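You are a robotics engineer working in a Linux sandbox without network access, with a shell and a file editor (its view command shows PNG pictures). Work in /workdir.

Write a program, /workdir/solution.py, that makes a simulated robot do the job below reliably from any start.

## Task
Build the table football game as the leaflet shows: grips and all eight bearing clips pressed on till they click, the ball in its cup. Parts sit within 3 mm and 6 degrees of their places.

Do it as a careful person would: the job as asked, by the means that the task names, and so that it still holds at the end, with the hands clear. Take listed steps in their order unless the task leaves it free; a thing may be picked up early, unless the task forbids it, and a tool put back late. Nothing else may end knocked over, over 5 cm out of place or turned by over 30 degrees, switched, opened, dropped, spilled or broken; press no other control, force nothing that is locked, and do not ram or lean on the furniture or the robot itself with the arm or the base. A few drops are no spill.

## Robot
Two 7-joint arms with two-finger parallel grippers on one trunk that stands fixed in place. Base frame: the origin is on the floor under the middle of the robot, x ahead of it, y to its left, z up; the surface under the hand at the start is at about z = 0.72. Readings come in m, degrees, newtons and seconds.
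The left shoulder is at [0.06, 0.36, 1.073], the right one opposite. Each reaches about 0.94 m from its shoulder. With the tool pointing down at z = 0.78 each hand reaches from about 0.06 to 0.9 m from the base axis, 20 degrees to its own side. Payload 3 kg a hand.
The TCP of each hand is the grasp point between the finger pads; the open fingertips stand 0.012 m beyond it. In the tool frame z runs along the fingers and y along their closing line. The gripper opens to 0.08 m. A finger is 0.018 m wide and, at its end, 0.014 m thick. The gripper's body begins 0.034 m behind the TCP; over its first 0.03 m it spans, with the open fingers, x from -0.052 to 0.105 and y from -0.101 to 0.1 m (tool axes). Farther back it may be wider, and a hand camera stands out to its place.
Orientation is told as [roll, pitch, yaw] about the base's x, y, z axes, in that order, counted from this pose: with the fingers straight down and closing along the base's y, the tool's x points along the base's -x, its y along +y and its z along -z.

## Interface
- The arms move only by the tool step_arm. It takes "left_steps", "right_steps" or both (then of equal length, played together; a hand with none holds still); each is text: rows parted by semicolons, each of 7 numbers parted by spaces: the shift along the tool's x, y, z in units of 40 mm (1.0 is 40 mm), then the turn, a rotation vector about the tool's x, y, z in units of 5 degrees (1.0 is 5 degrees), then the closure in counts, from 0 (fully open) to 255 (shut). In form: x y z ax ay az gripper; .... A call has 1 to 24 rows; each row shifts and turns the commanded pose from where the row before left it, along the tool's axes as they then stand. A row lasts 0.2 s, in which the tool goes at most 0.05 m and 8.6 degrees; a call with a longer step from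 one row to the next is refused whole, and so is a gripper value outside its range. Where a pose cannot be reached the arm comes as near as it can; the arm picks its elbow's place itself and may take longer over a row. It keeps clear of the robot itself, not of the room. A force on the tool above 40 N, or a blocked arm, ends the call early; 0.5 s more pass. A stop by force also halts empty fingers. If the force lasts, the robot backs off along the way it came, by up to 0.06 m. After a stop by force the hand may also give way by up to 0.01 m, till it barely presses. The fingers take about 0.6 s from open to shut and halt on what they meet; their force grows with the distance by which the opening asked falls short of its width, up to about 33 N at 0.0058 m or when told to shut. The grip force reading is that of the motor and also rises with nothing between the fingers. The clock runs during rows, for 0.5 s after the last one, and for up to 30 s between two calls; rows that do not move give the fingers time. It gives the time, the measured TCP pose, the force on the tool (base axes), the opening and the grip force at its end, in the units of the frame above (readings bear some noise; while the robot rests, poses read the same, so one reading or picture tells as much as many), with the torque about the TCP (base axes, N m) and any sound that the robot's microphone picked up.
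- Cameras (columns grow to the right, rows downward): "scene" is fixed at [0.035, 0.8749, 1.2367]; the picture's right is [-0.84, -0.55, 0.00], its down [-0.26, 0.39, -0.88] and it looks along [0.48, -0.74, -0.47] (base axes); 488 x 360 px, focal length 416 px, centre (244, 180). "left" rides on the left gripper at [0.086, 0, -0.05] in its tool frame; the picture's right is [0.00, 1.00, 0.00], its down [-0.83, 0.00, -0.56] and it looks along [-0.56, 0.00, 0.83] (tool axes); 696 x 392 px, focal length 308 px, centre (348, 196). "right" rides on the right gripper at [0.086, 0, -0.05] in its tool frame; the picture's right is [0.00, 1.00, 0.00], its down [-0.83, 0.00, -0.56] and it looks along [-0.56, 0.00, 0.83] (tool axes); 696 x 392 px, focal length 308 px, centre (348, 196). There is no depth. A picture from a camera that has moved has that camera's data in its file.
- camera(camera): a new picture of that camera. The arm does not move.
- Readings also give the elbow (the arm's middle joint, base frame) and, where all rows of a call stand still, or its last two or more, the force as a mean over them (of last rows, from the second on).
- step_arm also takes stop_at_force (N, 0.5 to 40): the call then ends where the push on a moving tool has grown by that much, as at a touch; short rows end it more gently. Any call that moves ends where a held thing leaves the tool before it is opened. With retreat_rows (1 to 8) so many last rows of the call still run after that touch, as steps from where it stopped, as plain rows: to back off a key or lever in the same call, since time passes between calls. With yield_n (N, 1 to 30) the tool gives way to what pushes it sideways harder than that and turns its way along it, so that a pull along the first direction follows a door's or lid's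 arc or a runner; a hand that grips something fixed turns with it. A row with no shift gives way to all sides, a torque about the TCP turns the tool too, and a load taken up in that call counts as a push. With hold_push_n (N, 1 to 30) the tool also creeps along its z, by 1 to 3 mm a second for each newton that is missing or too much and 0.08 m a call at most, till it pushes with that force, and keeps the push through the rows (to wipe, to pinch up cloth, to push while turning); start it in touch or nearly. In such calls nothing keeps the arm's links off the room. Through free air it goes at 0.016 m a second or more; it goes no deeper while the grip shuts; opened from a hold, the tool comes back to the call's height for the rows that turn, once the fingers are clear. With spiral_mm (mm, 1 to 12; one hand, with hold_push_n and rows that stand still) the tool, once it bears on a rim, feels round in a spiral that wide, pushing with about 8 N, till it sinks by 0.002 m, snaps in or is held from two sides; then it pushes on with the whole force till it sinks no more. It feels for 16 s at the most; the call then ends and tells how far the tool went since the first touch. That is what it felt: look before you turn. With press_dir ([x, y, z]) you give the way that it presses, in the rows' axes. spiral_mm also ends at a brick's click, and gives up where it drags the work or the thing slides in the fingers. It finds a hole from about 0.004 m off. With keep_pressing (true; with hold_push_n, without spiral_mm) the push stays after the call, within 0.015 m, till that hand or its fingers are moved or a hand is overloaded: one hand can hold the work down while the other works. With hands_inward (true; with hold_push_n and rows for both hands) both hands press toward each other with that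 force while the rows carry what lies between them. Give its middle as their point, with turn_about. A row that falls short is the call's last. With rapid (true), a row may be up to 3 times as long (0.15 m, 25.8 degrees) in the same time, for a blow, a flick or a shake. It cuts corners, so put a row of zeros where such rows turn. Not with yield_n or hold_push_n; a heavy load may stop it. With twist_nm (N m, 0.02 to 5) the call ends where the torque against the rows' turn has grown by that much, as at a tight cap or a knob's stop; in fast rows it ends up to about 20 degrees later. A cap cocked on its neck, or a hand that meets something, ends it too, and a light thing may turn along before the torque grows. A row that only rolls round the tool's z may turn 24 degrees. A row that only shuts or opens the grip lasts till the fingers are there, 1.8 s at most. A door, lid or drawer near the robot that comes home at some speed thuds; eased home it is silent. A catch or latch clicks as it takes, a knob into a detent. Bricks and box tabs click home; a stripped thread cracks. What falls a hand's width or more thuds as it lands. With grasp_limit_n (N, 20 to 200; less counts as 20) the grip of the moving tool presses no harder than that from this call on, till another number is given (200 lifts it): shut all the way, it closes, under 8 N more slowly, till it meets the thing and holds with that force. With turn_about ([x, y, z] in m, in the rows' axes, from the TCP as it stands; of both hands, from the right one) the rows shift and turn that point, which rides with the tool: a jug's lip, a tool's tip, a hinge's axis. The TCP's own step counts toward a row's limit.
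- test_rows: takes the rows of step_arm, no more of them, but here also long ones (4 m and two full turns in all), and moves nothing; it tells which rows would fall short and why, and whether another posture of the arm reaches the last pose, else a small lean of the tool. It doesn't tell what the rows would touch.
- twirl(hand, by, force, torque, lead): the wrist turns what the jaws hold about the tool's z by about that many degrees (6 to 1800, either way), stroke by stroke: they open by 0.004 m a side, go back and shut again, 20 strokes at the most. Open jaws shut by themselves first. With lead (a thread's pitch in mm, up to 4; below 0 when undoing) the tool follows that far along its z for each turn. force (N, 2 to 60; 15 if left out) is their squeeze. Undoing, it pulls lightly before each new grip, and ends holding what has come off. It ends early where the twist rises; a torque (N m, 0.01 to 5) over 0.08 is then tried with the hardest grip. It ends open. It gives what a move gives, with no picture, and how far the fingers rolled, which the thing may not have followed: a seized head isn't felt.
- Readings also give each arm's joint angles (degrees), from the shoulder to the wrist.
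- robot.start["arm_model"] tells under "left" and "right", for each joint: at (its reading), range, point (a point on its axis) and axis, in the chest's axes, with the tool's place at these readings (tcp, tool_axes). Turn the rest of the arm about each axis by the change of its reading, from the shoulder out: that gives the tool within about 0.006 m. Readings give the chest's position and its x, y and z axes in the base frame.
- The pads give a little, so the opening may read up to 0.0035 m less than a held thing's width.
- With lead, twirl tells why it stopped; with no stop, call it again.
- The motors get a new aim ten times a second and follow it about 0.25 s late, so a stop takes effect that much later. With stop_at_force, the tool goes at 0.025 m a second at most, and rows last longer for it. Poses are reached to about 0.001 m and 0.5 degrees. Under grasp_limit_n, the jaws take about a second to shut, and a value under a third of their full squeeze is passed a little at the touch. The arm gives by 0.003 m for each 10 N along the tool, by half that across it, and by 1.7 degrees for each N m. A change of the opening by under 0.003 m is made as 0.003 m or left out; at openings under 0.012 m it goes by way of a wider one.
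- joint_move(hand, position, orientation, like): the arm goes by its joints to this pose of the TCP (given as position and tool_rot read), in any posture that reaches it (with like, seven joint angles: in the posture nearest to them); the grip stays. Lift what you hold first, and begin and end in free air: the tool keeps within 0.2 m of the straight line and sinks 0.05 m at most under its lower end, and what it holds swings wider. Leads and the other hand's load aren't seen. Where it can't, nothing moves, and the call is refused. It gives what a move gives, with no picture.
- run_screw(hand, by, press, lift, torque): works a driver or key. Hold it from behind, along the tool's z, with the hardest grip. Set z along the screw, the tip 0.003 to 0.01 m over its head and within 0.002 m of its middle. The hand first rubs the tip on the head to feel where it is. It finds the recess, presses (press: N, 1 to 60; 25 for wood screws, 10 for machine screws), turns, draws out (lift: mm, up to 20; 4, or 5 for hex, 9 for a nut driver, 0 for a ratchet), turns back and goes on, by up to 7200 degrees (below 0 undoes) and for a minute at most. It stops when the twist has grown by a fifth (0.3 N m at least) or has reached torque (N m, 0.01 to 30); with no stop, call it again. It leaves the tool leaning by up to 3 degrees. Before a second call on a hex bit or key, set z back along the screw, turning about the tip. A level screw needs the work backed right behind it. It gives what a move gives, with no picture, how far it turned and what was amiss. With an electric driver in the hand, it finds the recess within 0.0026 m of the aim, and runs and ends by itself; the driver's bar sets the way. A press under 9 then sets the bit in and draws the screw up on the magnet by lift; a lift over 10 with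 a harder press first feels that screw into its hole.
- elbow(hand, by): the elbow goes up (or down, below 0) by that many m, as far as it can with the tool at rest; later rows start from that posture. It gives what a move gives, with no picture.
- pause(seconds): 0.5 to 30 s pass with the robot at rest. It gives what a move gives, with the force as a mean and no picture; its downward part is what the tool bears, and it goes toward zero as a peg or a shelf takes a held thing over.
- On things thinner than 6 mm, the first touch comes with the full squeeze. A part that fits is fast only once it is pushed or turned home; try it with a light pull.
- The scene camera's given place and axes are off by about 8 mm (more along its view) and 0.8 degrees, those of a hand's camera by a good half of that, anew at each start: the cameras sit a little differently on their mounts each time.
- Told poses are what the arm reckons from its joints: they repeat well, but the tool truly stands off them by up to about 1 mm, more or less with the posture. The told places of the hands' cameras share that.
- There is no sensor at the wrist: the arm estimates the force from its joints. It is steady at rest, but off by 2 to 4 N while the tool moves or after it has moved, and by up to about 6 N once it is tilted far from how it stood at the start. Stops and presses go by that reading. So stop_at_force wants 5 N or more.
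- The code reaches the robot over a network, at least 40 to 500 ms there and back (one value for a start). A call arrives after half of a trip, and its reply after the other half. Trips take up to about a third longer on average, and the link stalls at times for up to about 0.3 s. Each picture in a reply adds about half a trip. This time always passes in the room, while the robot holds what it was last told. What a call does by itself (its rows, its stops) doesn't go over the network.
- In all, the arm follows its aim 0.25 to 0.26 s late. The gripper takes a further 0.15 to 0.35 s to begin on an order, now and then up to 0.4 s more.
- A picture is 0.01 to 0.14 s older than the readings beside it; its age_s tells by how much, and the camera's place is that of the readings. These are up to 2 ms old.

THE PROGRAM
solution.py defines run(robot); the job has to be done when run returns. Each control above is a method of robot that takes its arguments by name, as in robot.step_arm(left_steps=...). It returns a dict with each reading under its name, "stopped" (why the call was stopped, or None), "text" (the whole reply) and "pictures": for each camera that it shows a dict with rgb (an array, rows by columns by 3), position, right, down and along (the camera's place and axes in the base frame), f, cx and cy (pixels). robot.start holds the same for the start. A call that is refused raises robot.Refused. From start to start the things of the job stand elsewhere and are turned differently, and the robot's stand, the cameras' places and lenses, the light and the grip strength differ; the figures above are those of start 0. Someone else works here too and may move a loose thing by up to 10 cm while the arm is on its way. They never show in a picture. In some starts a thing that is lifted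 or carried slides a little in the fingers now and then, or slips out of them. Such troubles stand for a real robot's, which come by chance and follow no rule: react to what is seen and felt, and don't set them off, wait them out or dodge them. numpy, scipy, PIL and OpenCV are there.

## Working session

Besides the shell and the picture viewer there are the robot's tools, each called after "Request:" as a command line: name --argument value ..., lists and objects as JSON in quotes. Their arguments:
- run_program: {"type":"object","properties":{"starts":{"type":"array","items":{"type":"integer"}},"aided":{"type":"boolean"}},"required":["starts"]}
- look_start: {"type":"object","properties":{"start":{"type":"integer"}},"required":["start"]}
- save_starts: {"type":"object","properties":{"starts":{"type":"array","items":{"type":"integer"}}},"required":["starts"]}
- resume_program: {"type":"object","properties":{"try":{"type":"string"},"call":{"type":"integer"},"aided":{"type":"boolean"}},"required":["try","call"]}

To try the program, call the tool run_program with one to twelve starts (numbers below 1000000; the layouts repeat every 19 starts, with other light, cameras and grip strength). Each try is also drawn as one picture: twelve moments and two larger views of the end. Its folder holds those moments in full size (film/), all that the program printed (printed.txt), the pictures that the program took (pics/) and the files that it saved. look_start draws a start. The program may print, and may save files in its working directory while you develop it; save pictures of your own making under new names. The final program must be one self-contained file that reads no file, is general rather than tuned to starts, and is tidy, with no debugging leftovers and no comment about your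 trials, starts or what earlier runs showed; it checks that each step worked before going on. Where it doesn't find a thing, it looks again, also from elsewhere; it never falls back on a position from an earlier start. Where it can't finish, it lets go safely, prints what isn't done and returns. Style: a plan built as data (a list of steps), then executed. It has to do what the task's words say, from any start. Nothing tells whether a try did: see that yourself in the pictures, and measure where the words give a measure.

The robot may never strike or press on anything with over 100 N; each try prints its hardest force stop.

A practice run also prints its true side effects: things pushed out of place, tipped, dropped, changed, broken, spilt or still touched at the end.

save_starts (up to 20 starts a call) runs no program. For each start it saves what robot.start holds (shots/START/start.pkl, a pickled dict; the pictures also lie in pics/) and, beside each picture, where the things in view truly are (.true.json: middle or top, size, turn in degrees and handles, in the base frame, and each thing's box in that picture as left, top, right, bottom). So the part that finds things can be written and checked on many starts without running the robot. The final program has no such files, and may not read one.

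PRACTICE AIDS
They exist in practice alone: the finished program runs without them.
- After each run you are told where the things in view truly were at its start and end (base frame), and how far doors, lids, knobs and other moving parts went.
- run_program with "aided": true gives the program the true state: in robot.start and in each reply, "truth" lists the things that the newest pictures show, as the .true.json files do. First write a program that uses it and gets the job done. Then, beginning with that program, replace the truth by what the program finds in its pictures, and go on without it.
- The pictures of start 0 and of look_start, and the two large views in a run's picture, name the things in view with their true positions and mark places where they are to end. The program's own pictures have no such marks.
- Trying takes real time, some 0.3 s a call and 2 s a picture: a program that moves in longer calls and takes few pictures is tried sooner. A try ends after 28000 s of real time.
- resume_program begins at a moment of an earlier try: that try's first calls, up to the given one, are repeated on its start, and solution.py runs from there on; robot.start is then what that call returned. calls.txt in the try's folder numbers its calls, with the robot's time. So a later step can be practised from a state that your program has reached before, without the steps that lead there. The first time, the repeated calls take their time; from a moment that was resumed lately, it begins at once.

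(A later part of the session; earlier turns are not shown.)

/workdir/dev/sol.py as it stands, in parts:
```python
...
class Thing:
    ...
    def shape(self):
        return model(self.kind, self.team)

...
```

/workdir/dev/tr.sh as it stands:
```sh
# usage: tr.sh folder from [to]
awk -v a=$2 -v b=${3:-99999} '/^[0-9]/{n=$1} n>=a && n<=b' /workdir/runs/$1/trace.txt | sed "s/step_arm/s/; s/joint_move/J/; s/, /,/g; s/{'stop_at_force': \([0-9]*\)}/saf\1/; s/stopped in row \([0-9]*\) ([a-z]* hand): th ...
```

```bash
cd /workdir; cat dev/parts/h_handling*
```

```text
# ---------------------------------------------------------------- taking and setting down

# The slide (mm) in the fingers that the camera tells for certain.
NOTICEABLE = {"grip": 0.7, "goal": 1.2}


@dataclass
class Way:
    """How a part gets into its seat."""
    cost: float
    hand: Hand
    grasp: Grasp
    seat: np.ndarray = None


@dataclass(eq=False)
class Load(Thing):
    """A held part; T is in the tool's axes, seen is T as the camera had it, home is where it was taken."""
    grasp: Grasp = None
    seen: np.ndarray = None
    home: np.ndarray = None


class Handler(Workshop):
    """Chooses grasps, takes parts and puts them elsewhere."""

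    def to_come(self):
        """The goals, rods and grips as they will stand in the frame."""
        steps = [step for rod in SLOTS for step in (Step("", *rod), Step("", "grip", rod[1], rod), Step("", "goal", rod[1]))]
        return [(model(step.kind, step.team), self.frame.T @ seats(step)[0][0]) for step in steps]

    def ways_in(self, step):
        """For each hand and grasp with which it can be done, the best way to seat a step's part."""
        hands, ways = self.hands, {}
        others = scene_of(thing for thing in self.things if thing.name != (step.kind, step.team))
        relief = Relief(others + self.game(), self.ground)
        pairs = list(product(building_grasps(step.kind), seats(step)))
        ends, starts = (np.array([self.frame.T @ seat @ lead for _, (seat, _) in pairs]) for lead in (np.eye(4), lead_in(step.kind)))
        grasps, openings = np.array([grasp.T for grasp, _ in pairs]), [grasp.opening for grasp, _ in pairs]
        room = np.maximum(relief.crowding(ends @ grasps, openings), relief.crowding(starts @ grasps, openings))
        if step.kind == "grip":
            hands = [self.hand_for(ends[0, :3, 3] - self.frame.T[:3, 3])]
            around = Relief(others).clearance(starts, model("grip", step.team).points, 4)
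            room += np.where(around > 0.002, 0, 5)
        for hand in hands:
            for (grasp, (seat, extra)), cost in zip(pairs, self.effort(hand, starts @ grasps, room)):
                if cost + extra < ways.get((hand, grasp), Way(np.inf, hand, grasp)).cost:
                    ways[hand, grasp] = Way(cost + extra, hand, grasp, seat)
        if not ways:
            raise Trouble(f"no hand can reach the place of the {step.kind}")
        return list(ways.values())

    def pick_costs(self, places, ways, relief):
        """The cost of each way (columns) for a part at each of the places (rows)."""
        costs = np.zeros((len(places), len(ways)))
        for hand in self.hands:
            own = [k for k, way in enumerate(ways) if way.hand is hand]
            if own:
                poses = np.array([T @ ways[k].grasp.T for T in places for k in own])
                room = relief.crowding(poses, [ways[k].grasp.opening for k in own] * len(places))
                costs[:, own] = self.effort(hand, poses, room).reshape(len(places), -1)
        return costs + [way.cost + way.grasp.cost for way in ways]

    def best_way(self, thing, ways, relief):
        costs = self.pick_costs([thing.T], ways, relief)[0]
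        return ways[costs.argmin()] if thing.upright and np.isfinite(costs.min()) else None

    def any_ways(self, grasps):
        return [Way(0, hand, grasp) for hand, grasp in product(self.hands, grasps)]

    def fetch(self, step):
        """Takes a part for a step, after standing it up or moving it to a better spot if need be; gives its way in."""
        name = step.kind, step.team
        for _ in range(10):
            self.search(lambda: self.stock(name))
            if not self.stock(name):
                self.fallen.add(name)
                self.search(lambda: self.stock(name), turn_by=60)
            seat, ways = (self.frame.T @ seats(step)[0][0])[:3, 3], self.ways_in(step)
            stock = sorted(self.stock(name), key=lambda thing: np.linalg.norm(thing.middle - seat) + 3 * max(0, 0.75 - thing.score))
            if not stock:
                raise Trouble(f"no {step.kind} is to be seen")
            for thing in stock:
                way = self.best_way(thing, ways, self.relief(thing))
                if way and self.take(way.hand, thing, way.grasp):
                    return way
                if way:
                    break
            else:
                if not any(self.relay(thing, ways) for thing in stock):
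                    raise Trouble(f"there is no room to take the {step.kind}")
        raise Trouble(f"the {step.kind} could not be taken")

    def take(self, hand, thing, grasp):
        """Takes a thing; gives False, with the list of things put right, if it does not lie as expected."""
        kind, expected, middle = thing.kind, thing.T, thing.middle
        log('take', hand.side, thing.team, thing.kind, thing.T[:3, 3], 'grasp', grasp.T[:3, 3] * 1000, grasp.cost, gap(grasp.T, grasp.shut)[1])  # DBG
        hover, view = self.hover(hand, thing.T @ grasp.T), None
        if self.hidden(thing, hover) > 0.35:
            view = self.look_at(hand, middle, (0.17, 0.22), heading(hover @ DOWN) + np.array([0, 45, -45, 90, -90, 180]), (25, 10), thing)
        if not view:
            hand.set_opening(0.08, now=False)
            self.travel(hand, hover)
        if not self.inspect(thing, view or hand.view()):
            self.things.remove(thing)
            self.disproved.append(middle)
            self.look_again(middle)
            return False
        if np.linalg.norm(thing.middle - middle) > 0.008 or gap(expected, thing.T)[1] > 12 or thing.kind != kind:
            return False
        goal = thing.T @ grasp.T
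        hand.set_opening(grasp.opening, now=False)
        self.travel(hand, self.hover(hand, goal), settle=False)
        hand.approach(goal)
        hand.set_opening(0)
        if not grasp.least < hand.opening < max(grasp.width + 0.002, grasp.opening - 0.009):
            raise Trouble(f"the fingers did not shut on the {kind} as they should")
        T = inv(grasp.shut)
        T[:3, 3] += (at(inv(hand.T), thing.middle) - at(T, thing.shape.middle)) * [1, 0, 1]
        self.things.remove(thing)
        hand.held, hand.clicked = Load(kind, thing.team, T, thing.score, thing.lead, grasp, T, thing.T), False
        view = hand.view()
        hand.held.seen = self.fit_load(hand, view)
        if kind == "grip" and thing.upright:
            hand.held.lead += 2 * bore_evidence(view, hand.T @ hand.held.seen, [])
            log('bore', thing.lead, hand.held.lead)  # DBG
            if hand.held.lead < 0:
                self.things.append(self.let_go(hand))
                confirm(self.things[-1], [], [])
                return False
        hand.move(self.hover(hand, goal))
        return True

    def fit_load(self, hand, view):
        """The held part's pose in the tool's axes; between the pads it can only slide down and tip."""
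        load = hand.held
        pivot = pose(at(hand.T, (0, 0, PAD))) @ turn("z", heading(hand.T @ DOWN))
        freedom = np.array([0.1 * MM, 0.5 * MM, 2 * MM, 1e-6, (2 if load.kind in ("grip", *MEN) else 0.01) * DEG, 1e-6])
        results = [fit([view], load.shape, raised(hand.T @ load.seen, -slide * MM), freedom, (6, 4, 3, 2), self.scene(), pivot)
                   for slide in (0, -2, 2, 4.5, 7)]
        result = max(results, key=lambda result: result.score)
        log('load', load.kind, [round(float(r.score), 2) for r in results], result.count, f'w{hand.opening * 1000:.1f}', twist(inv(pivot) @ result.T @ inv(hand.T @ load.seen) @ pivot)[[1, 2, 4]] * [1000, 1000, 57.3], truth(hand, hand.T @ load.T))  # DBG
        show(view, [(load.shape, result.T)], 'load')  # DBG
        return inv(hand.T) @ result.T if result.score > 0.3 else load.seen

    def check_load(self, hand, view):
        """Makes sure that the part is still held, and follows it if it has slid in the fingers."""
        load = hand.held
        if hand.slipped:
            raise Trouble(f"the {load.kind} has slipped out")
        seen = self.fit_load(hand, view)
        sunk = (at(hand.T @ load.seen, load.shape.middle) - at(hand.T @ seen, load.shape.middle))[2]
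        if sunk > NOTICEABLE.get(load.kind, 2.5) * MM or gap(load.seen, seen)[1] > 4:
            load.T, load.seen = seen @ inv(load.seen) @ load.T, seen

    def let_go(self, hand):
        """Opens the fingers and lifts the hand clear; gives the part where it was left."""
        load, T = hand.held, hand.T @ hand.held.T
        hand.set_opening(load.grasp.opening)
        hand.held, hand.clicked = None, False
        hand.move(self.hover(hand, hand.aim), settle=True)
        return Thing(load.kind, load.team, T, load.score, load.lead)

    def relay(self, thing, ways):
        """Sets about turning a part toward upright, or moving it to a spot from which one of the ways is open.

        Gives False if there is no room for that.
        """
        if thing.kind in MEN:
            options = [(rod_grasps(thing), [])]
        elif thing.rest == 0:
            options = [(moving_grasps(*thing.name, 0), ways)]
        else:
            turning = turning_grasps(*thing.name, thing.rest)
            options = [(turning, []), (moving_grasps(*thing.name, thing.rest), self.any_ways(turning))]
        relief = self.relief(thing)
        for grasps, next_ways in options:
            room = relief.crowding(thing.T @ [grasp.T for grasp in grasps], [grasp.opening for grasp in grasps])
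            picks = self.any_ways([grasps[k] for k in np.argsort(room + [grasp.cost for grasp in grasps])[:100]])
            costs = self.pick_costs([thing.T], picks, relief)[0]
            for hand in sorted(self.hands, key=lambda hand: hand is not self.hand_for(thing.middle)):
                for grasp in [picks[k].grasp for k in costs.argsort() if picks[k].hand is hand and np.isfinite(costs[k])][:2]:
                    place = self.choose_spot(hand, thing, grasp, next_ways)
                    if place is not None:
                        if self.take(hand, thing, grasp):
                            self.set_down(hand, place)
                        return True
        return thing.kind in ("goal", "clip", "grip") and not open_on_top(thing.kind, thing.rest) and self.drag(thing)

    def drag(self, thing):
        """Presses the shut fingers on a part that they cannot get round, and draws it to where they can; False if they cannot."""
        relief, hand = self.relief(thing), self.hand_for(thing.middle)
        pushes = shift(*thing.middle[:2], at(thing.T, thing.shape.points)[:, 2].max()) @ presses()
        efforts = self.effort(hand, pushes, relief.crowding(pushes, 0) + np.linspace(0, 1, len(pushes)))
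        pushes, efforts = pushes[efforts.argsort()[:30]], np.sort(efforts)[:30]
        grasps, options = moving_grasps(*thing.name, thing.rest)[::13], []
        for x, y in ring(0.04, 12):
            way = np.array([shift(x * share, y * share) for share in (0.25, 0.5, 1)])
            costs = efforts + np.max([relief.crowding(T @ pushes, 0) for T in way], 0)
            if np.isfinite(costs.min()) and relief.clearance(way @ thing.T, thing.shape.points, 0).min() > -0.002:
                after = self.pick_costs([way[-1] @ thing.T], [Way(0, hand, grasp) for grasp in grasps], relief)
                options.append((np.exp(-after).sum(), way[-1], pushes[costs.argmin()]))
        if not options:
            return False
        _, move, push = max(options, key=lambda option: option[0])
        log('drag', thing.name, thing.middle, move[:3, 3], len(options))  # DBG
        self.draw_along(hand, push, move)
        thing.T = move @ thing.T
        self.examine(thing)
        return True

    def draw_along(self, hand, push, move):
        hand.set_opening(0, now=False)
        self.travel(hand, self.hover(hand, push))
        hand.approach(raised(push, 0.006))
        hand.feel(raised(push, -0.005), 0.003)
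        hand.move(raised(hand.T, -0.0015))
        hand.feel(move @ hand.aim, 0.004, 15)
        hand.move(self.hover(hand, hand.aim))

    def choose_spot(self, hand, thing, grasp, ways):
        """The best free place for a part that is held by a grasp, or None. A rod's place is in a rack."""
        relief = Relief(self.scene(thing) + self.to_come(), self.ground)
        if thing.kind in MEN:
            slots = [slot for rack in self.stock(("rack", "")) for slot in rack.T @ RACK_SLOTS
                     if not any(rod.kind in MEN and rod is not thing and gap(slot, rod.T)[0] < 0.03 for rod in self.things)]
            places = [slot @ turn("z", yaw) @ grasp.leave for slot in slots for yaw in (0, 180)]
        else:
            spots = relief.free_spots(self.ground, hand.T[:3, 3] if thing is hand.held else thing.middle)
            places = [thing.shape.resting(turn("z", yaw) @ grasp.leave, spot) for spot in spots for yaw in range(0, 360, 45)]
        places = np.reshape(places, (-1, 4, 4))
        puts = places @ grasp.shut
        costs = self.effort(hand, puts, relief.crowding(puts, grasp.opening) + 0.01 * np.arange(len(places)))
        open_places = [k for k in costs.argsort() if np.isfinite(costs[k])]
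        ways = sorted(ways, key=lambda way: way.cost + way.grasp.cost)[:6]
        for first in range(0, len(open_places), 24):
            some = open_places[first:first + 24]
            totals = costs[some] + (self.pick_costs(places[some], ways, relief).min(1) if ways else 0)
            if np.isfinite(totals.min()):
                return places[some[totals.argmin()]]
        return None

    def set_down(self, hand, place):
        goal = place @ inv(hand.held.T)
        log('set down', hand.held.kind, place[:3, 3], heading(place))  # DBG
        self.travel(hand, self.hover(hand, goal))
        hand.approach(raised(goal, 0.012))
        hand.feel(raised(goal, -0.003), 0.003)
        if hand.slipped:
            raise Trouble(f"the {hand.held.kind} has slipped out")
        thing = self.let_go(hand)
        thing.T = place
        if thing.name in self.fallen or thing.kind in MEN:
            self.examine(thing)
        else:
            self.things.append(thing)
            self.inspect(thing, hand.view())
```

```bash
cd /workdir; cat dev/parts/i_builder* dev/parts/j_plan*
```

```text
# ---------------------------------------------------------------- building

CLICK_LIMIT = 35

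# Offsets (mm) from a seat, across the way in, that are tried in turn.
OFFSETS = {"goal": [(1.3, 0), (1.3, 1), (1.3, -1), (2.6, 0), (2.6, 1.8), (2.6, -1.8), (4, 0)],
           "rod": [(x, 0) for x in (0, 0.7, -0.7, 1.4, -1.4, 2.2, -2.2)],
           "clip": sorted(product((0, 1.5, -1.5, 2.9, -2.9), (0, 0.9, -0.9, 1.8, -1.8)),
                          key=lambda offset: np.hypot(offset[0], 1.5 * offset[1]))[:17],
           "grip": [(0, 0), *ring(1.1, 6), *ring(2.1, 10)]}


class Socket:
    """A seat as the holding hand sees it. Its z points back along the way in; lengths are in mm."""

    def __init__(self, hand, seat):
        self.hand, self.seat = hand, seat
        self.axes = turn("x", -90) if hand.held.kind == "grip" else np.eye(4)
        self.inward = -(seat @ self.axes)[:3, 2]

    def tool(self, x, y, height):
        return self.seat @ shift(*at(self.axes, np.multiply((x, y, height), MM))) @ inv(self.hand.held.T)

    @property
    def height(self):
        return (self.tool(0, 0, 0)[:3, 3] - self.hand.T[:3, 3]) @ self.inward / MM

    def enter(self, offsets, start, end, enough, after_miss=lambda: None):
        """Feels its way in from start toward end till the part is lower than enough; gives the offset that did it."""
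        hand = self.hand
        for offset in offsets:
            hand.feel(self.tool(*offset, start))
            hand.feel(self.tool(*offset, end), 0.002)
            if hand.slipped:
                raise Trouble(f"the {hand.held.kind} has slipped out")
            log('enter', offset, f'h{self.height:.1f}', (inv(self.seat @ self.axes) @ hand.T @ hand.held.T)[:2, 3] * 1000)  # DBG
            if self.height < enough:
                return offset
            start = min(start, self.height + 8)
            hand.move(self.tool(*offset, start))
            after_miss()
        raise Trouble(f"the {hand.held.kind} does not go in")


class Builder(Handler):
    """The steps of the plan. Each one checks its result and raises Trouble if it is wanting."""

    def look_round(self, step):
        self.survey()

    def make_room(self, step=None):
        """Stands up the small parts that have toppled, and moves those that would be hard to get at once goals and rods are in."""
        settled = set()
        for _ in range(40):
            thing = next((thing for thing in self.things if thing.kind in ("clip", "grip", "ball")
                          and thing.score > 0.55 and thing not in settled), None)
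            if not thing:
                return
            ways = self.any_ways(building_grasps(thing.kind))
            fixed = [other for other in self.things if other.kind in ("rack", "leaflet", "ring")]
            relief = Relief(scene_of(fixed) + self.game() + self.to_come(), np.vstack([self.ground, thing.middle]))
            if self.best_way(thing, ways, relief) or not self.relay(thing, ways):
                settled.add(thing)

    def bring(self, step):
        """Fetches a step's part and holds it over its seat, measured afresh."""
        way = self.fetch(step)
        hand, T = way.hand, self.frame.T
        for _ in range(4):
            goal = self.hover(hand, T @ way.seat @ lead_in(step.kind) @ inv(hand.held.T))
            self.travel(hand, goal)
            view = hand.view()
            self.check_load(hand, view)
            before, T = self.frame.T, self.measure_frame(hand, view)
            if T is None:
                T = self.frame.T
            elif gap(before, T)[0] < 0.004:
                if gap(hand.aim, goal)[0] > 0.001:
                    self.travel(hand, goal)
                    self.check_load(hand, hand.view())
                return hand, Socket(hand, T @ way.seat)
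        raise Trouble("the frame could not be measured")

    def record(self, step):
        self.built[step] = Thing(step.kind, step.team, seats(step)[0][0])

    def finish(self, step, hand, seat):
        """Lets go of a part and makes sure that it sits."""
        thing = self.let_go(hand)
        view = hand.view()
        if thing.kind in MEN:
            result = self.fit_rod(thing.shape, seat, view, sag=3)
        else:
            result = fit([view], thing.shape, seat, spread(1.5, 0.5, 0.5, 1.5), (6, 4, 3, 2), self.scene(), creases=thing.kind == "goal")
        log('seated', thing.kind, f'{result.score:.2f}', result.count, twist(inv(seat) @ result.T) * 1000)  # DBG
        show(view, [(thing.shape, result.T)], 'seated')  # DBG
        if result.score < (0.35 if thing.kind == "goal" else 0.55) or result.T[2, 3] > seat[2, 3] + 0.004:
            self.fallen.add(thing.name)
            raise Trouble(f"the {thing.kind} is not seen in its seat")
        self.record(step)

    def lower_goal(self, step):
        """Comes down clear of the pocket's rim, then moves back against it, off the pitch's edge."""
        hand, socket = self.bring(step)
        _, aside = socket.enter(OFFSETS["goal"], 57, -2.5, 6.5)
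        edge = socket.height
        if edge > 1.2:
            hand.move(socket.tool(1.3, aside, edge + 1.5))
            socket.enter([(x, aside) for x in (-0.4, -1.2, -2.2, -3.4)], edge + 1.5, edge - 7, max(1.2, edge - 1.8))
        self.finish(step, hand, socket.seat)

    def lay_rod(self, step):
        hand, socket = self.bring(step)
        socket.enter(OFFSETS["rod"], 25, -4, 3.5)
        self.finish(step, hand, socket.seat)

    def press_on(self, step, hand, inward):
        """Pushes harder and harder, giving way to the sides, till it clicks or the force is at its limit."""
        rest, start = hand.force, hand.T
        while not hand.clicked and gap(start, hand.T)[0] < 0.022:
            force = hand.force - rest
            push = -force @ inward
            if push > CLICK_LIMIT or hand.play([pose(inward * 1.5 * MM + (force + push * inward) * 0.06 * MM) @ hand.aim])["stopped"]:
                break
        log('pressed', hand.clicked, f'{-(hand.force - rest) @ inward:.0f}N', f'{gap(start, hand.T)[0] * 1000:.1f}mm')  # DBG
        hand.play([hand.T] * 2)
        if hand.clicked:
            self.record(step)

    def press_clip(self, step):
        hand, socket = self.bring(step)
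        socket.enter(OFFSETS["clip"], 17, -2, 6.5)
        self.press_on(step, hand, socket.inward)
        if not hand.clicked:
            raise Trouble("the clip did not click")
        self.let_go(hand)

    def press_grip(self, step):
        """The other hand's shut fingers stand behind the rod's cap and take the push."""
        hand, socket = self.bring(step)
        brace = self.other(hand)
        rod = socket.seat @ shift(y=-(BARE_END + 28 - BORE) * MM)
        behind = [rod @ tool((0, (CAP_END - 9) * MM, PAD), yaw) for yaw in (90, -90)]
        stand = behind[self.effort(brace, np.array(behind), np.array([0, 0.5])).argmin()]
        clear = pose(socket.inward * 0.007) @ stand

        def take_stand():
            brace.aim = brace.T
            brace.approach(stand)

        brace.set_opening(0, now=False)
        self.travel(brace, self.hover(brace, clear), alone=False)
        brace.approach(clear)
        take_stand()
        hand.approach(socket.tool(0, 0, BORE + 6))
        socket.enter(OFFSETS["grip"], BORE + 6, -6, 12, take_stand)
        self.press_on(step, hand, socket.inward)
        hand.move(socket.tool(0, 0, 0), settle=True)
        brace.aim = brace.T
        brace.move(clear, self.hover(brace, clear))
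        if not hand.clicked:
            hand.feel(socket.tool(0, 0, BORE + 30), force=12)
            raise Trouble("the grip did not click")
        home = self.frame.T @ self.built[step].T
        hand.feel(socket.tool(0, 0, (socket.seat - home)[:3, 3] @ socket.inward / MM))
        self.let_go(hand)

    def fit_rod(self, shape, seat, view, sag=0.3):
        """A rod in its bearings, where it may have slid and rolled, and may lie higher by sag (mm)."""
        others = [item for item in self.scene() if item[0] is not shape]
        freedom = np.array([0.5 * MM, 6 * MM, sag * MM, sag * MM / 0.09, 8 * DEG, 1e-6])
        starts = [seat @ shift(y=y * MM) @ turn("y", lean) for y, lean in product((0, -9, 9), (0, -14, 14))]
        return max((fit([view], shape, T, freedom, (10, 6, 4, 2), others, T) for T in starts), key=lambda result: result.score)

    def straighten(self, step):
        """Pinching a man stands him upright. The rod is slid to the middle and left leaning on its slot's side."""
        grasps = [grasp_at((0, y, 4), yaw, 0, 10.8, 22, roll=0) for y, yaw in product(MEN[step.rod[0]], (90, -90))]
        rod = self.built[Step("lay_rod", *step.rod)]
        relief = Relief([item for item in self.scene() if item[0] is not rod.shape], self.ground)
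        ways = self.any_ways(grasps)
        way = ways[self.pick_costs([self.frame.T @ rod.T], ways, relief).argmin()]
        hand = way.hand
        for aside in (1, -1, 1.6, -1.6, 2.2, -2.2, 0):
            hand.set_opening(0.08, now=False)
            self.travel(hand, raised(self.frame.T @ rod.T @ way.grasp.T, 0.1))
            view = hand.view()
            T = self.measure_frame(hand, view)
            if T is None:
                continue
            result = self.fit_rod(rod.shape, T @ rod.T, view)
            _, slide, _, _, lean, _ = twist(inv(T @ rod.T) @ result.T)
            log('rod', f'{result.score:.2f}', result.count, f'{slide * 1000:.1f}mm {lean / DEG:.1f}deg', 'next', aside)  # DBG
            show(view, [(rod.shape, result.T)], 'rod')  # DBG
            if result.score < 0.45:
                raise Trouble("the rod is not seen in its bearings")
            if abs(slide) < 1.5 * MM and abs(lean) < 4 * DEG:
                return
            goal = T @ rod.T @ shift(y=slide) @ way.grasp.T
            hand.set_opening(way.grasp.opening, now=False)
            hand.move(self.hover(hand, goal))
            hand.approach(goal)
            hand.set_opening(0)
            hand.feel(T @ rod.T @ way.grasp.T, 0.003, 10)
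            hand.move(T @ rod.T @ shift(aside * MM) @ turn("y", 1.5 * np.sign(aside)) @ way.grasp.T, settle=True)
            hand.set_opening(way.grasp.opening)
            hand.move(self.hover(hand, hand.aim))
        raise Trouble("the rod does not stay straight")

    def place_ball(self, step):
        hand, socket = self.bring(step)
        socket.enter([(0, 0)], 10, -4, 6)
        self.finish(step, hand, socket.seat)

    def clear_hands(self, step):
        for hand in self.hands:
            if not hand.parked:
                self.park(hand)

    def free_hands(self):
        """Lifts both hands clear and sets down what they hold."""
        for hand in self.hands:
            if hand.held and hand.clicked:
                self.let_go(hand)
            if hand.held:
                self.fallen.add(hand.held.name)
            if hand.slipped:
                hand.held = None
            if not hand.held and not hand.parked:
                hand.set_opening(min(0.08, hand.opening + 0.008))
            if at(hand.aim, self.bulk(hand))[:, 2].min() < SAFE_LEVEL:
                hand.feel(self.hover(hand, hand.aim), force=15)
        for hand in self.hands:
            load = hand.held
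            if load:
                place = self.choose_spot(hand, load, load.grasp, [])
                self.set_down(hand, load.home if place is None else place)

    def recover(self):
        """After a trouble: frees the hands, looks at the place again and picks up what has fallen."""
        hand = self.last_trip[0]
        where, dropped = hand.T[:3, 3], hand.slipped and hand.held
        if not dropped:
            self.bad_trips.append(self.last_trip)
        self.free_hands()
        self.look_again(where)
        if dropped:
            self.search(lambda: self.missing(dropped.name, 0.5) <= 0, where)
        if self.fallen:
            self.make_room()


# ---------------------------------------------------------------- the plan

RODS = sorted(SLOTS, key=lambda rod: rod[1] != "red")
PLAN = [
    Step("look_round"),
    Step("make_room"),
    *(Step("lower_goal", "goal", team) for team in ("red", "blue")),
    Step("make_room"),
    *(Step("lay_rod", *rod) for rod in RODS),
    *(Step("press_clip", "clip", rod=rod, wall=wall) for wall in (1, -1) for rod in SLOTS),
    *(Step("press_grip", "grip", rod[1], rod) for rod in RODS),
    *(Step("straighten", rod=rod) for rod in SLOTS),
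    Step("place_ball", "ball"),
    Step("clear_hands"),
]
OPTIONAL = {"make_room", "straighten"}
TRIES = 6


def carry_out(builder, step):
    """Tries a step till it has worked; tells whether it has."""
    builder.bad_trips.clear()
    for _ in range(TRIES):
        try:
            if builder.upset and builder.ground is not None:
                builder.recover()
            builder.upset = False
            if step not in builder.built:
                getattr(builder, step.action)(step)
            return True
        except Trouble as trouble:
            builder.upset = True
            print(f"{step}: {trouble}")
            log('TROUBLE', step, trouble)  # DBG
    return False


def run(robot):
    builder, undone = Builder(robot), []
    for step in PLAN:
        stuck = any(earlier.action not in OPTIONAL for earlier in undone)
        if (stuck and step.action != "clear_hands") or not carry_out(builder, step):
            undone.append(step)
    print("Not done: " + "; ".join(map(str, undone)) if undone else "The game is built.")
```

```bash
cd /workdir; sed -n 110,175p dev/parts/d_find*; grep -n "goal" dev/parts/b_models.py; sh dev/tr.sh runs/025_start109 155 260 170 | grep -v "^.*step_arm" | head -70
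```

```text
            options = [thing for thing in options if thing.score > 0.3 and not overlaps(thing, found)]
            for thing in options:
                confirm(thing, [*views, *witnesses], others)
            best = max(options, key=lambda thing: thing.score, default=None)
            if best and best.score > 0.5:
                found.append(best)
                if best.kind == "rack":
                    found += rods_in(best, [*views, *witnesses], others + scene_of([best]))
    return found


# For parts that have fallen: the ways to lie that differ in outline, and the turns that leave the outline much alike.
LYING = {"goal": [[RESTS[k], turn("z", 180) @ RESTS[k]] for k in (0, 1, 3, 4, 5)], "clip": [[RESTS[k]] for k in (0, 3)],
         "grip": [[RESTS[k]] for k in (0, 1)], "ball": [RESTS[:1]],
         **dict.fromkeys(MEN, [[turn("yx", roll, tilt) for tilt in (0, 14, -14, 30, -30)] for roll in (0, 45, -45, 87, -87)])}
ALIKE = {"goal": [turn(axis, 180) for axis in "xyz"], "clip": [turn("x", angle) for angle in (90, 180, 270)],
         "ball": [], **dict.fromkeys(("grip", *MEN), [turn("z", 180)])}


def free_fit(views, kind, team, T, reaches, others):
    """A fit in all six directions; what then lies about flat on the table is taken to lie just so."""
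    thing = Thing(kind, team, T)
    freedom = spread(6, 6, 0, 0) if kind == "ball" else spread(6, 6, 5, 8)
    thing.T = fit(views, thing.shape, T, freedom, reaches, others, pose(thing.middle)).T
    distance, angle = gap(thing.T @ pose(thing.shape.middle), thing.flat() @ pose(thing.shape.middle))
    if kind not in MEN and distance < 0.005 and angle < 10:
        thing.T, freedom = thing.flat(), FLAT
    result = fit(views, thing.shape, thing.T, freedom, (3, 2), others, pose(thing.middle))
    thing.T, thing.score = result.T, result.score * min(1, result.count / 30)
    return thing


def find_fallen(views, known, kind, team, guess=None):
    """The likeliest part of one kind that lies in any way and maybe on top of something, or None; near a guess if there is one."""
    paint, options = team or {"clip": "black", "ball": "white"}[kind], []
    least, most = (60, 1500) if kind in MEN else next(sizes for name, _, *sizes in BLOBS if name == paint)
    maps = [{name: unexplained(view, known, name) for name in (paint, "black")[:1 + (kind in MEN)]} for view in views]
    heights = TABLE + np.arange(0.005, 0.11, 0.002)

    def near(points):
        return not guess or np.linalg.norm(points - guess.middle, axis=-1).min() < 0.015 + 0.4 * np.ptp(guess.shape.points)

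    for view, own in zip(views, maps):
        for pixel, radius in blobs(view, own[paint], least, most):
            ray = np.vstack([view.on_level(pixel, height) for height in heights])
            if not near(ray) or any(np.linalg.norm(ray - thing.middle, axis=1).min() < max(radius, 0.05 * (kind in MEN))
                                    and thing.score > 0.8 for thing in options):
                continue
            votes = sum(cv2.remap(cv2.GaussianBlur(other[paint], (0, 0), 0.5 * radius * view.f / view.project(ray[0])[1]),
                                  np.float32(witness.project(ray)[0][None]), None, cv2.INTER_LINEAR)[0]
                        for witness, other in zip(views, maps) if witness is not view)
            if np.max(votes) > 0.2:
                options += [free_fit(views, kind, team, T, (12, 8, 5, 3), known)
                            for rests, height in product(LYING[kind], (0, heights[votes.argmax()]))
                            for T in best_guesses(view, own, pixel, radius, kind, team, rests, height)[:1]]
    if guess:
        options.append(free_fit(views, kind, team, guess.T, (8, 5, 3), known))
    log('fallen options', sorted((round(float(t.score), 2) for t in options), reverse=True)[:8], len(options))  # DBG
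    options = [thing for thing in options if thing.score > 0.4 and near(thing.middle)]
    if not options:
        return None
    best = max(options, key=lambda thing: thing.score ** 2 * max(1, sum(likeness(view, thing.shape, thing.T, known) for view in views)))
    options = [best] + [free_fit(views, kind, team, best.T @ about(best.shape.middle, R), (5, 3), known) for R in ALIKE[kind]]
    weights = [sum(evidence(view, thing, known) for view in views) for thing in options]
    log('alike', [(t.rest, round(float(t.score), 2), round(float(w))) for t, w in zip(options, weights)])  # DBG
    best = options[np.argmax(weights)]
3:# The edges of what is "shiny" (steel, goal posts) are not used for fitting.
118:def goal_model(team):
157:        return {"goal": goal_model, "grip": grip_model}[kind](team)awk: fatal: cannot open file `/workdir/runs/runs/025_start109/trace.txt' for reading: No such file or directory
```

```bash
cd /workdir; cat dev/off.py dev/tr.sh dev/ctx.sh; cat dev/parts/z_debug.py; ls runs/025_start109 | head -30; ls runs/025_start109 | grep goal; ls runs/025_start106 | grep -E "goal|load" | head -20
```

```text
import sys,pickle,glob,time; sys.path.insert(0,'/workdir/dev')
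from sol import *
from mont import mont
np.set_printoptions(precision=3,suppress=True,linewidth=200)
def survey(s): return pickle.load(open(glob.glob(f'/workdir/runs/00[89]_start{s}/log.pkl')[0],'rb'))
def tcp(r,side): return pose(r[side+'_position'])@turn('xyz',*r[side+'_tool_rot'])@DOWN
def view_of(e,fix=np.eye(4)):
    side,r,p,t=e
    return View(p,fix,[(fingers_model(r[side+'_grip_width']),tcp(r,side))])
def draw(view, things, scale=2, creases=True, gamma=0.8):
    im = (255 * (view.image[:, :, ::-1] / 255.) ** gamma).astype(np.uint8)
    im = cv2.resize(im, None, fx=scale, fy=scale, interpolation=cv2.INTER_CUBIC)
    for k, (shape, T) in enumerate(things):
        o = view.outline(shape, T, things[:k] + things[k + 1:], spacing=2.5, creases=creases)
        for uv, p in zip(o.pixels, o.paints):
            cv2.circle(im, tuple(int(v) for v in ((uv + 0.5) * scale - 0.5) * 16), 10, (0, 255, 255) if p[0] != p[1] else (255, 0, 255), -1, cv2.LINE_AA, 4)
    return im
def showmaps(v):
    im=np.full(v.image.shape,110.)
    for n,c in dict(red=(0,0,255),blue=(255,60,0),green=(0,200,0),wood=(60,170,220),black=(0,0,0),white=(255,255,255)).items():
        im+=v.colours[n][...,None]*(np.array(c)-110.)
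    im[v.covered(v.hand)]*=0.6
    return np.clip(im,0,255).astype(np.uint8)
def residuals(view,shape,T,others,scale=2,reach=4,creases=False):
    im = (255 * (view.image[:, :, ::-1] / 255.) ** 0.8).astype(np.uint8)
    im = cv2.resize(im, None, fx=scale, fy=scale, interpolation=cv2.INTER_CUBIC)
    o=view.search(view.outline(shape,T,others,creases=creases),reach)
    for uv,n,d,s in zip(o.pixels,o.normals,o.offsets,o.strength):
        P=lambda p: tuple(int(v) for v in ((p + 0.5) * scale - 0.5) * 16)
        c=(255,0,255) if s<6 else (0,255,0) if abs(d)<0.6 else (0,255,255) if abs(d)<1.2 else (0,0,255)
        cv2.circle(im,P(uv),14,c,-1,cv2.LINE_AA,4)
        if s>=6 and abs(d)>0.6: cv2.line(im,P(uv),P(uv+n*d*4),c,1,cv2.LINE_AA,4)
    return im
def recall(folder,n,state):
    """(shop, hand, view) for camera call n of a recorded run; state = (folder,n) of a saved state"""
    import harness,sol
    st=pickle.load(open(glob.glob(f'/workdir/runs/{state[0]}*/state_{state[1]}.pkl')[0],'rb'))
    L=harness.load(glob.glob(f'/workdir/runs/{folder}')[0])
    last=max(int(l.split()[0]) for l in open(glob.glob(f'/workdir/runs/{folder}/trace.txt')[0]) if l[0].isdigit())
    k=len(L)-1-(last-n)
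    class R: start=dict(st['readings']); Refused=Exception
    shop=Workshop(R); shop.__dict__.update(st['shop'])
    for h,d in zip(shop.hands,st['hands']): h.__dict__.update(d)
    for name,a,r in L[1:k+1]:
        if isinstance(r,dict): shop.readings.update({x:y for x,y in r.items() if x!='pictures'})
    name,a,r=L[k]; hand=shop.hands[a['camera']=='right']
    return shop,hand,hand.view(harness.unpack(r)['pictures'][hand.side])
def states(folder):
    return sorted(int(f.split('_')[-1][:-4]) for f in glob.glob(glob.glob(f'/workdir/runs/{folder}')[0]+'/state_*.pkl'))
_L={}
def shop_at(folder,n,cls=None):
    """Builder with the last state saved before call n, readings up to n; plus hand and view if n is a camera call"""
    import harness,sol
    path=glob.glob(f'/workdir/runs/{folder}')[0]
    k0=max([k for k in states(folder) if k<=n] or [states(folder)[0]])
    st=pickle.load(open(f'{path}/state_{k0}.pkl','rb'))
    if path not in _L: _L[path]=harness.load(path)
    L=_L[path]
    last=max(int(l.split()[0]) for l in open(path+'/trace.txt') if l[0].isdigit())
    k=len(L)-1-(last-n)
    class R: start=dict(st['readings']); Refused=Exception
    shop=(cls or Builder)(R); shop.__dict__.update(st['shop'])
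    for h,d in zip(shop.hands,st['hands']): h.__dict__.update(d)
    for name,a,r in L[1:k+1]:
        if isinstance(r,dict): shop.readings.update({x:y for x,y in r.items() if x!='pictures'})
    name,a,r=L[k]
    if name!='camera': return shop,None,None
    hand=shop.hands[a['camera']=='right']
    return shop,hand,hand.view(harness.unpack(r)['pictures'][hand.side])
def cams(folder):
    return [int(l.split()[0]) for l in open(glob.glob(f'/workdir/runs/{folder}/trace.txt')[0]) if l[0].isdigit() and l.split()[1]=='camera']
def wire(im,view,pts,color=(0,255,255),scale=1):
    pts=np.array(pts); P=np.vstack([np.linspace(a,b,40) for a,b in zip(pts,np.roll(pts,-1,0))])
    uv,d=view.project(P)
    for p in uv[d>0.03]: cv2.circle(im,tuple(int(x) for x in np.clip((p+.5)*scale,-1e4,1e4)),1,color,-1)
# usage: tr.sh folder from [to]
awk -v a=$2 -v b=${3:-99999} '/^[0-9]/{n=$1} n>=a && n<=b' /workdir/runs/$1/trace.txt | sed "s/step_arm/s/; s/joint_move/J/; s/, /,/g; s/{'stop_at_force': \([0-9]*\)}/saf\1/; s/stopped in row \([0-9]*\) ([a-z]* hand): the force on the tool changed.*/TOUCH\1/" | cut -c1-${4:-200}
# usage: ctx.sh folder [before] [width] : lines before each TROUBLE
grep -B${2:-8} 'TROUBLE' /workdir/runs/$1/trace.txt | sed "s/step_arm/s/; s/joint_move/J/; s/, /,/g; s/{'stop_at_force': \([0-9]*\)}/saf\1/; s/stopped in row \([0-9]*\) ([a-z]* hand): the force on the tool changed.*/TOUCH\1/" | cut -c1-${3:-170}
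def log(*a): pass  # DBG
def show(*a): pass  # DBG
def truth(hand, T):  # DBG
    seen = [t for t in (hand.readings.get('truth') or []) if isinstance(t, dict)]  # DBG
    middle = at(T, (hand.held.shape.points.min(0) + hand.held.shape.points.max(0)) / 2)  # DBG
    t = min(seen, key=lambda t: np.linalg.norm(middle - t['centre']), default=None)  # DBG
    if t is None or np.linalg.norm(middle - t['centre']) > 0.03: return ''  # DBG
    return f"true{np.round((t['centre'] - middle) * 1000, 1).tolist()} tilt{t['tilt']}"  # DBG
def tilt_truth(hand, thing):  # DBG
    seen = [t for t in (hand.readings.get('truth') or []) if isinstance(t, dict)]  # DBG
    middle = at(thing.T, (thing.shape.points.min(0) + thing.shape.points.max(0)) / 2)  # DBG
    t = min(seen, key=lambda t: np.linalg.norm(middle - t['centre']), default=None)  # DBG
    if t is None: return ''  # DBG
    return f"| {t['name']} true{np.round((t['centre'] - middle) * 1000, 1).tolist()} tilt{t['tilt']} h{(t['foot_top_z'][1] - t['foot_top_z'][0]) * 1000:.0f}"  # DBG
calls.txt
film
film.png
pics
printed.txt
rec.pkl
sol_used.py
solution.py
state_1034.pkl
state_1081.pkl
state_1099.pkl
state_1102.pkl
state_1116.pkl
state_1119.pkl
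state_1138.pkl
state_1141.pkl
state_130.pkl
state_155.pkl
state_40.pkl
state_565.pkl
state_583.pkl
state_601.pkl
state_621.pkl
state_639.pkl
state_672.pkl
state_698.pkl
state_723.pkl
state_751.pkl
state_781.pkl
state_807.pkl
v134_goal.jpg
v159_goal.jpg
v173_goal.jpg
v177_goal.jpg
v191_goal.jpg
v205_goal.jpg
v209_goal.jpg
v223_goal.jpg
v237_goal.jpg
v251_goal.jpg
v255_goal.jpg
v276_goal.jpg
v280_goal.jpg
v310_goal.jpg
v314_goal.jpg
v344_goal.jpg
v358_goal.jpg
v388_goal.jpg
v392_goal.jpg
v422_goal.jpg
v426_goal.jpg
v447_goal.jpg
v451_goal.jpg
v465_goal.jpg
v469_goal.jpg
v483_goal.jpg
v487_goal.jpg
v501_goal.jpg
v515_goal.jpg
v519_goal.jpg
v533_goal.jpg
v548_goal.jpg
v1054_load.jpg
v1059_load.jpg
v121_load.jpg
v140_load.jpg
v157_load.jpg
v176_load.jpg
v193_load.jpg
v208_goal.jpg
v212_load.jpg
v217_load.jpg
v270_goal.jpg
v274_load.jpg
v279_load.jpg
v291_goal.jpg
v295_load.jpg
v300_load.jpg
v360_goal.jpg
v364_load.jpg
v369_load.jpg
v385_load.jpg
```

```bash
cd /workdir; sed -n 112,135p dev/parts/b_models.py; sed -n 175,215p dev/parts/d_find*; sh dev/tr.sh 025_start109 155 260 170 | grep -v "^[0-9]* [sJ] " | head -60; cat dev/mont.py
```

```text
        solids += [box(-5.4, 5.4, y - 8.6, y + 8.6, -12, 9.5, team), box(-2.4, 2.4, y - 3.8, y + 3.8, -35.3, -21.6, team),
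                   box(-4.3, 4.3, y - 6.3, y + 6.3, -21.6, -12, "white"), box(-3.4, 3.4, y - 6.2, y + 6.2, -43, -35.3, "black"),
                   drum(2, 9.5, 16.5, 5.3, "white", (0, y), 10), drum(2, 16.5, 20, 5.3, "white", (0, y), 10, 2)]
    return Shape(solids, middle=np.zeros(3))


def goal_model(team):
    """The mouth faces +x."""
    return Shape([box(-16.5, 12.7, -28.8, 28.8, 44, 47.6, team), box(-16.5, -13.7, -26.1, 26.1, 0, 44, team),
                  *(box(-16.5, 12.7, y * 26.1, y * 28.8, 0, 44, team) for y in (-1, 1)),
                  *(box(12.7, 16.5, y * 25, y * 28.8, 0, 44, "shiny") for y in (-1, 1)),
                  box(12.7, 16.5, -28.8, 28.8, 44, 47.6, "shiny")])


def clip_model():
    """x runs along the wall that it straddles."""
    return Shape([box(-13, 13, -9.4, 9.4, 11, 17, "black"), box(-6.75, 6.75, -6.2, 6.2, 0, 11, "black"),
                  Solid(rectangle(-13, 13, -9.4, 9.4, 17), rectangle(-12, 12, -8.4, 8.4, 18), "black"),
                  *(box(-13, 13, y * 6.6, y * 9.4, 0, 11, "black") for y in (-1, 1))])


def grip_model(team):
    """The bore opens toward -y."""
    return Shape([drum(1, -28, 24, 10, team, sides=8), drum(1, 24, 28, 10, team, sides=8, end_radius=8)])
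    best = options[np.argmax(weights)]
    best.lead = max(weights) - sorted([-np.inf, *weights])[-2]
    return best if best.score > 0.5 and (kind != "clip" or best.lead > 35 or not guess) else None


def unexplained(view, known, paint):
    """A paint's colour map without the lines of a goal's net; undecided where the known scene has that paint too."""
    taken = cv2.dilate(np.float32((view.painted(known) == PAINT[paint]) | view.covered(view.hand)), np.ones((7, 7)))
    return np.minimum(cv2.morphologyEx(view.colours[paint], cv2.MORPH_CLOSE, np.ones((5, 5))), 1 - 0.7 * taken)


def evidence(view, thing, others):
    """A measure by which poses of much the same outline can be compared."""
    if thing.kind == "grip":
        return bore_evidence(view, thing.T, others)
    if thing.kind == "clip":
        result = fit([view], thing.shape, thing.T, spread(xy=1, yaw=1), (3, 2), others, creases=True)
        return result.count * (2 * result.score - 1)
    return likeness(view, thing.shape, thing.T, others)


def find_edge(views, frame):
    """How far ahead the table begins: the line short of the frame across which the pictures change most."""
    xs, ys = np.meshgrid(np.arange(0.1, frame.T[0, 3] - 0.12, 0.002), np.arange(-0.5, 0.5, 0.01), indexing="ij")
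    changes = []
    for view in views:
        pixels, depth = view.project(np.stack([xs, ys, 0 * xs + TABLE], -1))
        logs = np.where(((depth > 0.05) & view.inside(pixels))[..., None], np.log(view.sample(pixels) + 8), np.nan)
        changes.append(np.abs(logs[6:] - logs[:-6]).sum(2))
    changes = np.hstack(changes)
    strength = [np.nanmedian(row) if np.isfinite(row).sum() > 30 else 0 for row in changes]
    return xs[3 + np.argmax(strength), 0]


def overlaps(thing, things):
    radius = np.ptp(thing.shape.points, axis=0)[:2].min()
    return any(np.linalg.norm(thing.middle - other.middle) < 0.8 * radius for other in things)


def calibrate(views, T):
    """How a camera sits on its mount, the frame's pose, and the worst misfit, from views of the frame."""
155 camera right
   # seated goal 0.68 194 [0.19,0.3,0.49,2.36,35.5,10.31]
   @ state 155
   ## STEP 3 lower blue goal cpu33 real382
   # take right blue goal [0.5491,0.0903,0.72] grasp [-8.5,0.0,42.0] 0.0 0.0
159 camera right
   # inspect goal 0.50 1087 [5.11,0.48,0.0,0.0,-0.0,3139.48]
165 camera left
168 camera left
   # noted 
   # noted bgoal:0.84@549,93
   # take right blue goal [0.5492,0.0932,0.72] grasp [-8.5,0.0,42.0] 0.0 0.0
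173 camera right
   # inspect goal 0.74 1140 [-3.33,-0.35,-0.0,0.0,0.0,3135.44]
   # take right blue goal [0.5486,0.0899,0.72] grasp [-8.5,0.0,42.0] 0.0 0.0
177 camera right
   # inspect goal 0.51 665 [4.57,0.46,0.0,0.0,0.0,-3138.21]
183 camera left
186 camera left
   # noted 
   # noted bgoal:0.83@549,93
   # take right blue goal [0.5491,0.0931,0.72] grasp [-8.5,0.0,42.0] 0.0 0.0
191 camera right
   # inspect goal 0.50 1161 [0.99,-0.14,-0.0,-0.0,-0.0,40.3]
197 camera left
200 camera left
   # noted 
   # noted bgoal:0.92@549,93
   # take right blue goal [0.5491,0.0932,0.72] grasp [-8.5,0.0,42.0] 0.0 0.0
205 camera right
   # inspect goal 0.77 1126 [-3.11,-0.65,-0.0,0.0,-0.0,3136.11]
   # take right blue goal [0.5489,0.0901,0.72] grasp [-8.5,0.0,42.0] 0.0 0.0
209 camera right
   # inspect goal 0.34 1126 [-3.95,1.96,-0.0,-0.0,0.0,1840.14]
215 camera left
218 camera left
   # noted 
   # noted bgoal:0.84@549,93
   # take right blue goal [0.5492,0.093,0.72] grasp [-8.5,0.0,42.0] 0.0 0.0
223 camera right
   # inspect goal 0.52 747 [0.69,-0.23,-0.0,-0.0,0.0,33.89]
229 camera left
232 camera left
   # noted 
   # noted bgoal:0.87@549,93
   # take right blue goal [0.5492,0.0931,0.72] grasp [-8.5,0.0,42.0] 0.0 0.0
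237 camera right
   # inspect goal 0.50 887 [3.02,-0.68,-0.0,0.0,-0.0,-7.63]
243 camera left
246 camera left
   # noted 
   # noted bgoal:0.89@549,93
   # take right blue goal [0.5492,0.0932,0.72] grasp [-8.5,0.0,42.0] 0.0 0.0
251 camera right
   # inspect goal 0.74 683 [-2.89,-0.32,-0.0,-0.0,-0.0,-3140.15]
   # take right blue goal [0.5488,0.0903,0.72] grasp [-8.5,0.0,42.0] 0.0 0.0
255 camera right
   # inspect goal 0.33 683 [-3.72,2.03,-0.0,-0.0,0.0,1834.8]
import cv2,numpy as np,sys,glob
def mont(files,out,cols=2,scale=1.0,rot=True,gamma=0.75,crop=None):
    ims=[]
    for f in files:
        im=cv2.imread(f) if isinstance(f,str) else f
        if rot: im=im[::-1,::-1]
        if crop: im=im[crop[1]:crop[3],crop[0]:crop[2]]
        im=(255*(im/255.)**gamma).astype(np.uint8)
        im=cv2.resize(im,None,fx=scale,fy=scale,interpolation=cv2.INTER_CUBIC)
        if isinstance(f,str): cv2.putText(im,f.split('/')[-1],(5,15),0,0.5,(0,255,255),1)
        ims.append(im)
    H=max(i.shape[0] for i in ims);W=max(i.shape[1] for i in ims)
    ims=[cv2.copyMakeBorder(i,0,H-i.shape[0],0,W-i.shape[1],0) for i in ims]
    while len(ims)%cols: ims.append(ims[0]*0)
    cv2.imwrite(out,np.vstack([np.hstack(ims[i:i+cols]) for i in range(0,len(ims),cols)]))
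if __name__=='__main__':
    mont(sys.argv[4:],sys.argv[1],int(sys.argv[2]),float(sys.argv[3]))
```

```bash
cd /workdir; export OMP_NUM_THREADS=1 OPENBLAS_NUM_THREADS=1; python - <<'E'
import cv2,numpy as np
fs=['025_start109/v159_goal.jpg','025_start109/v173_goal.jpg','025_start109/v177_goal.jpg','025_start106/v208_goal.jpg']
ims=[cv2.imread('runs/'+f) for f in fs]
print([i.shape for i in ims])
h=ims[0].shape
m=np.vstack([np.hstack(ims[:2]),np.hstack(ims[2:])])
m=cv2.resize(m,(1500,int(1500*m.shape[0]/m.shape[1])),interpolation=cv2.INTER_AREA)
cv2.imwrite('tmp/m.png',m)
E
```

```text
[(784, 1392, 3), (784, 1392, 3), (784, 1392, 3), (784, 1392, 3)]
```

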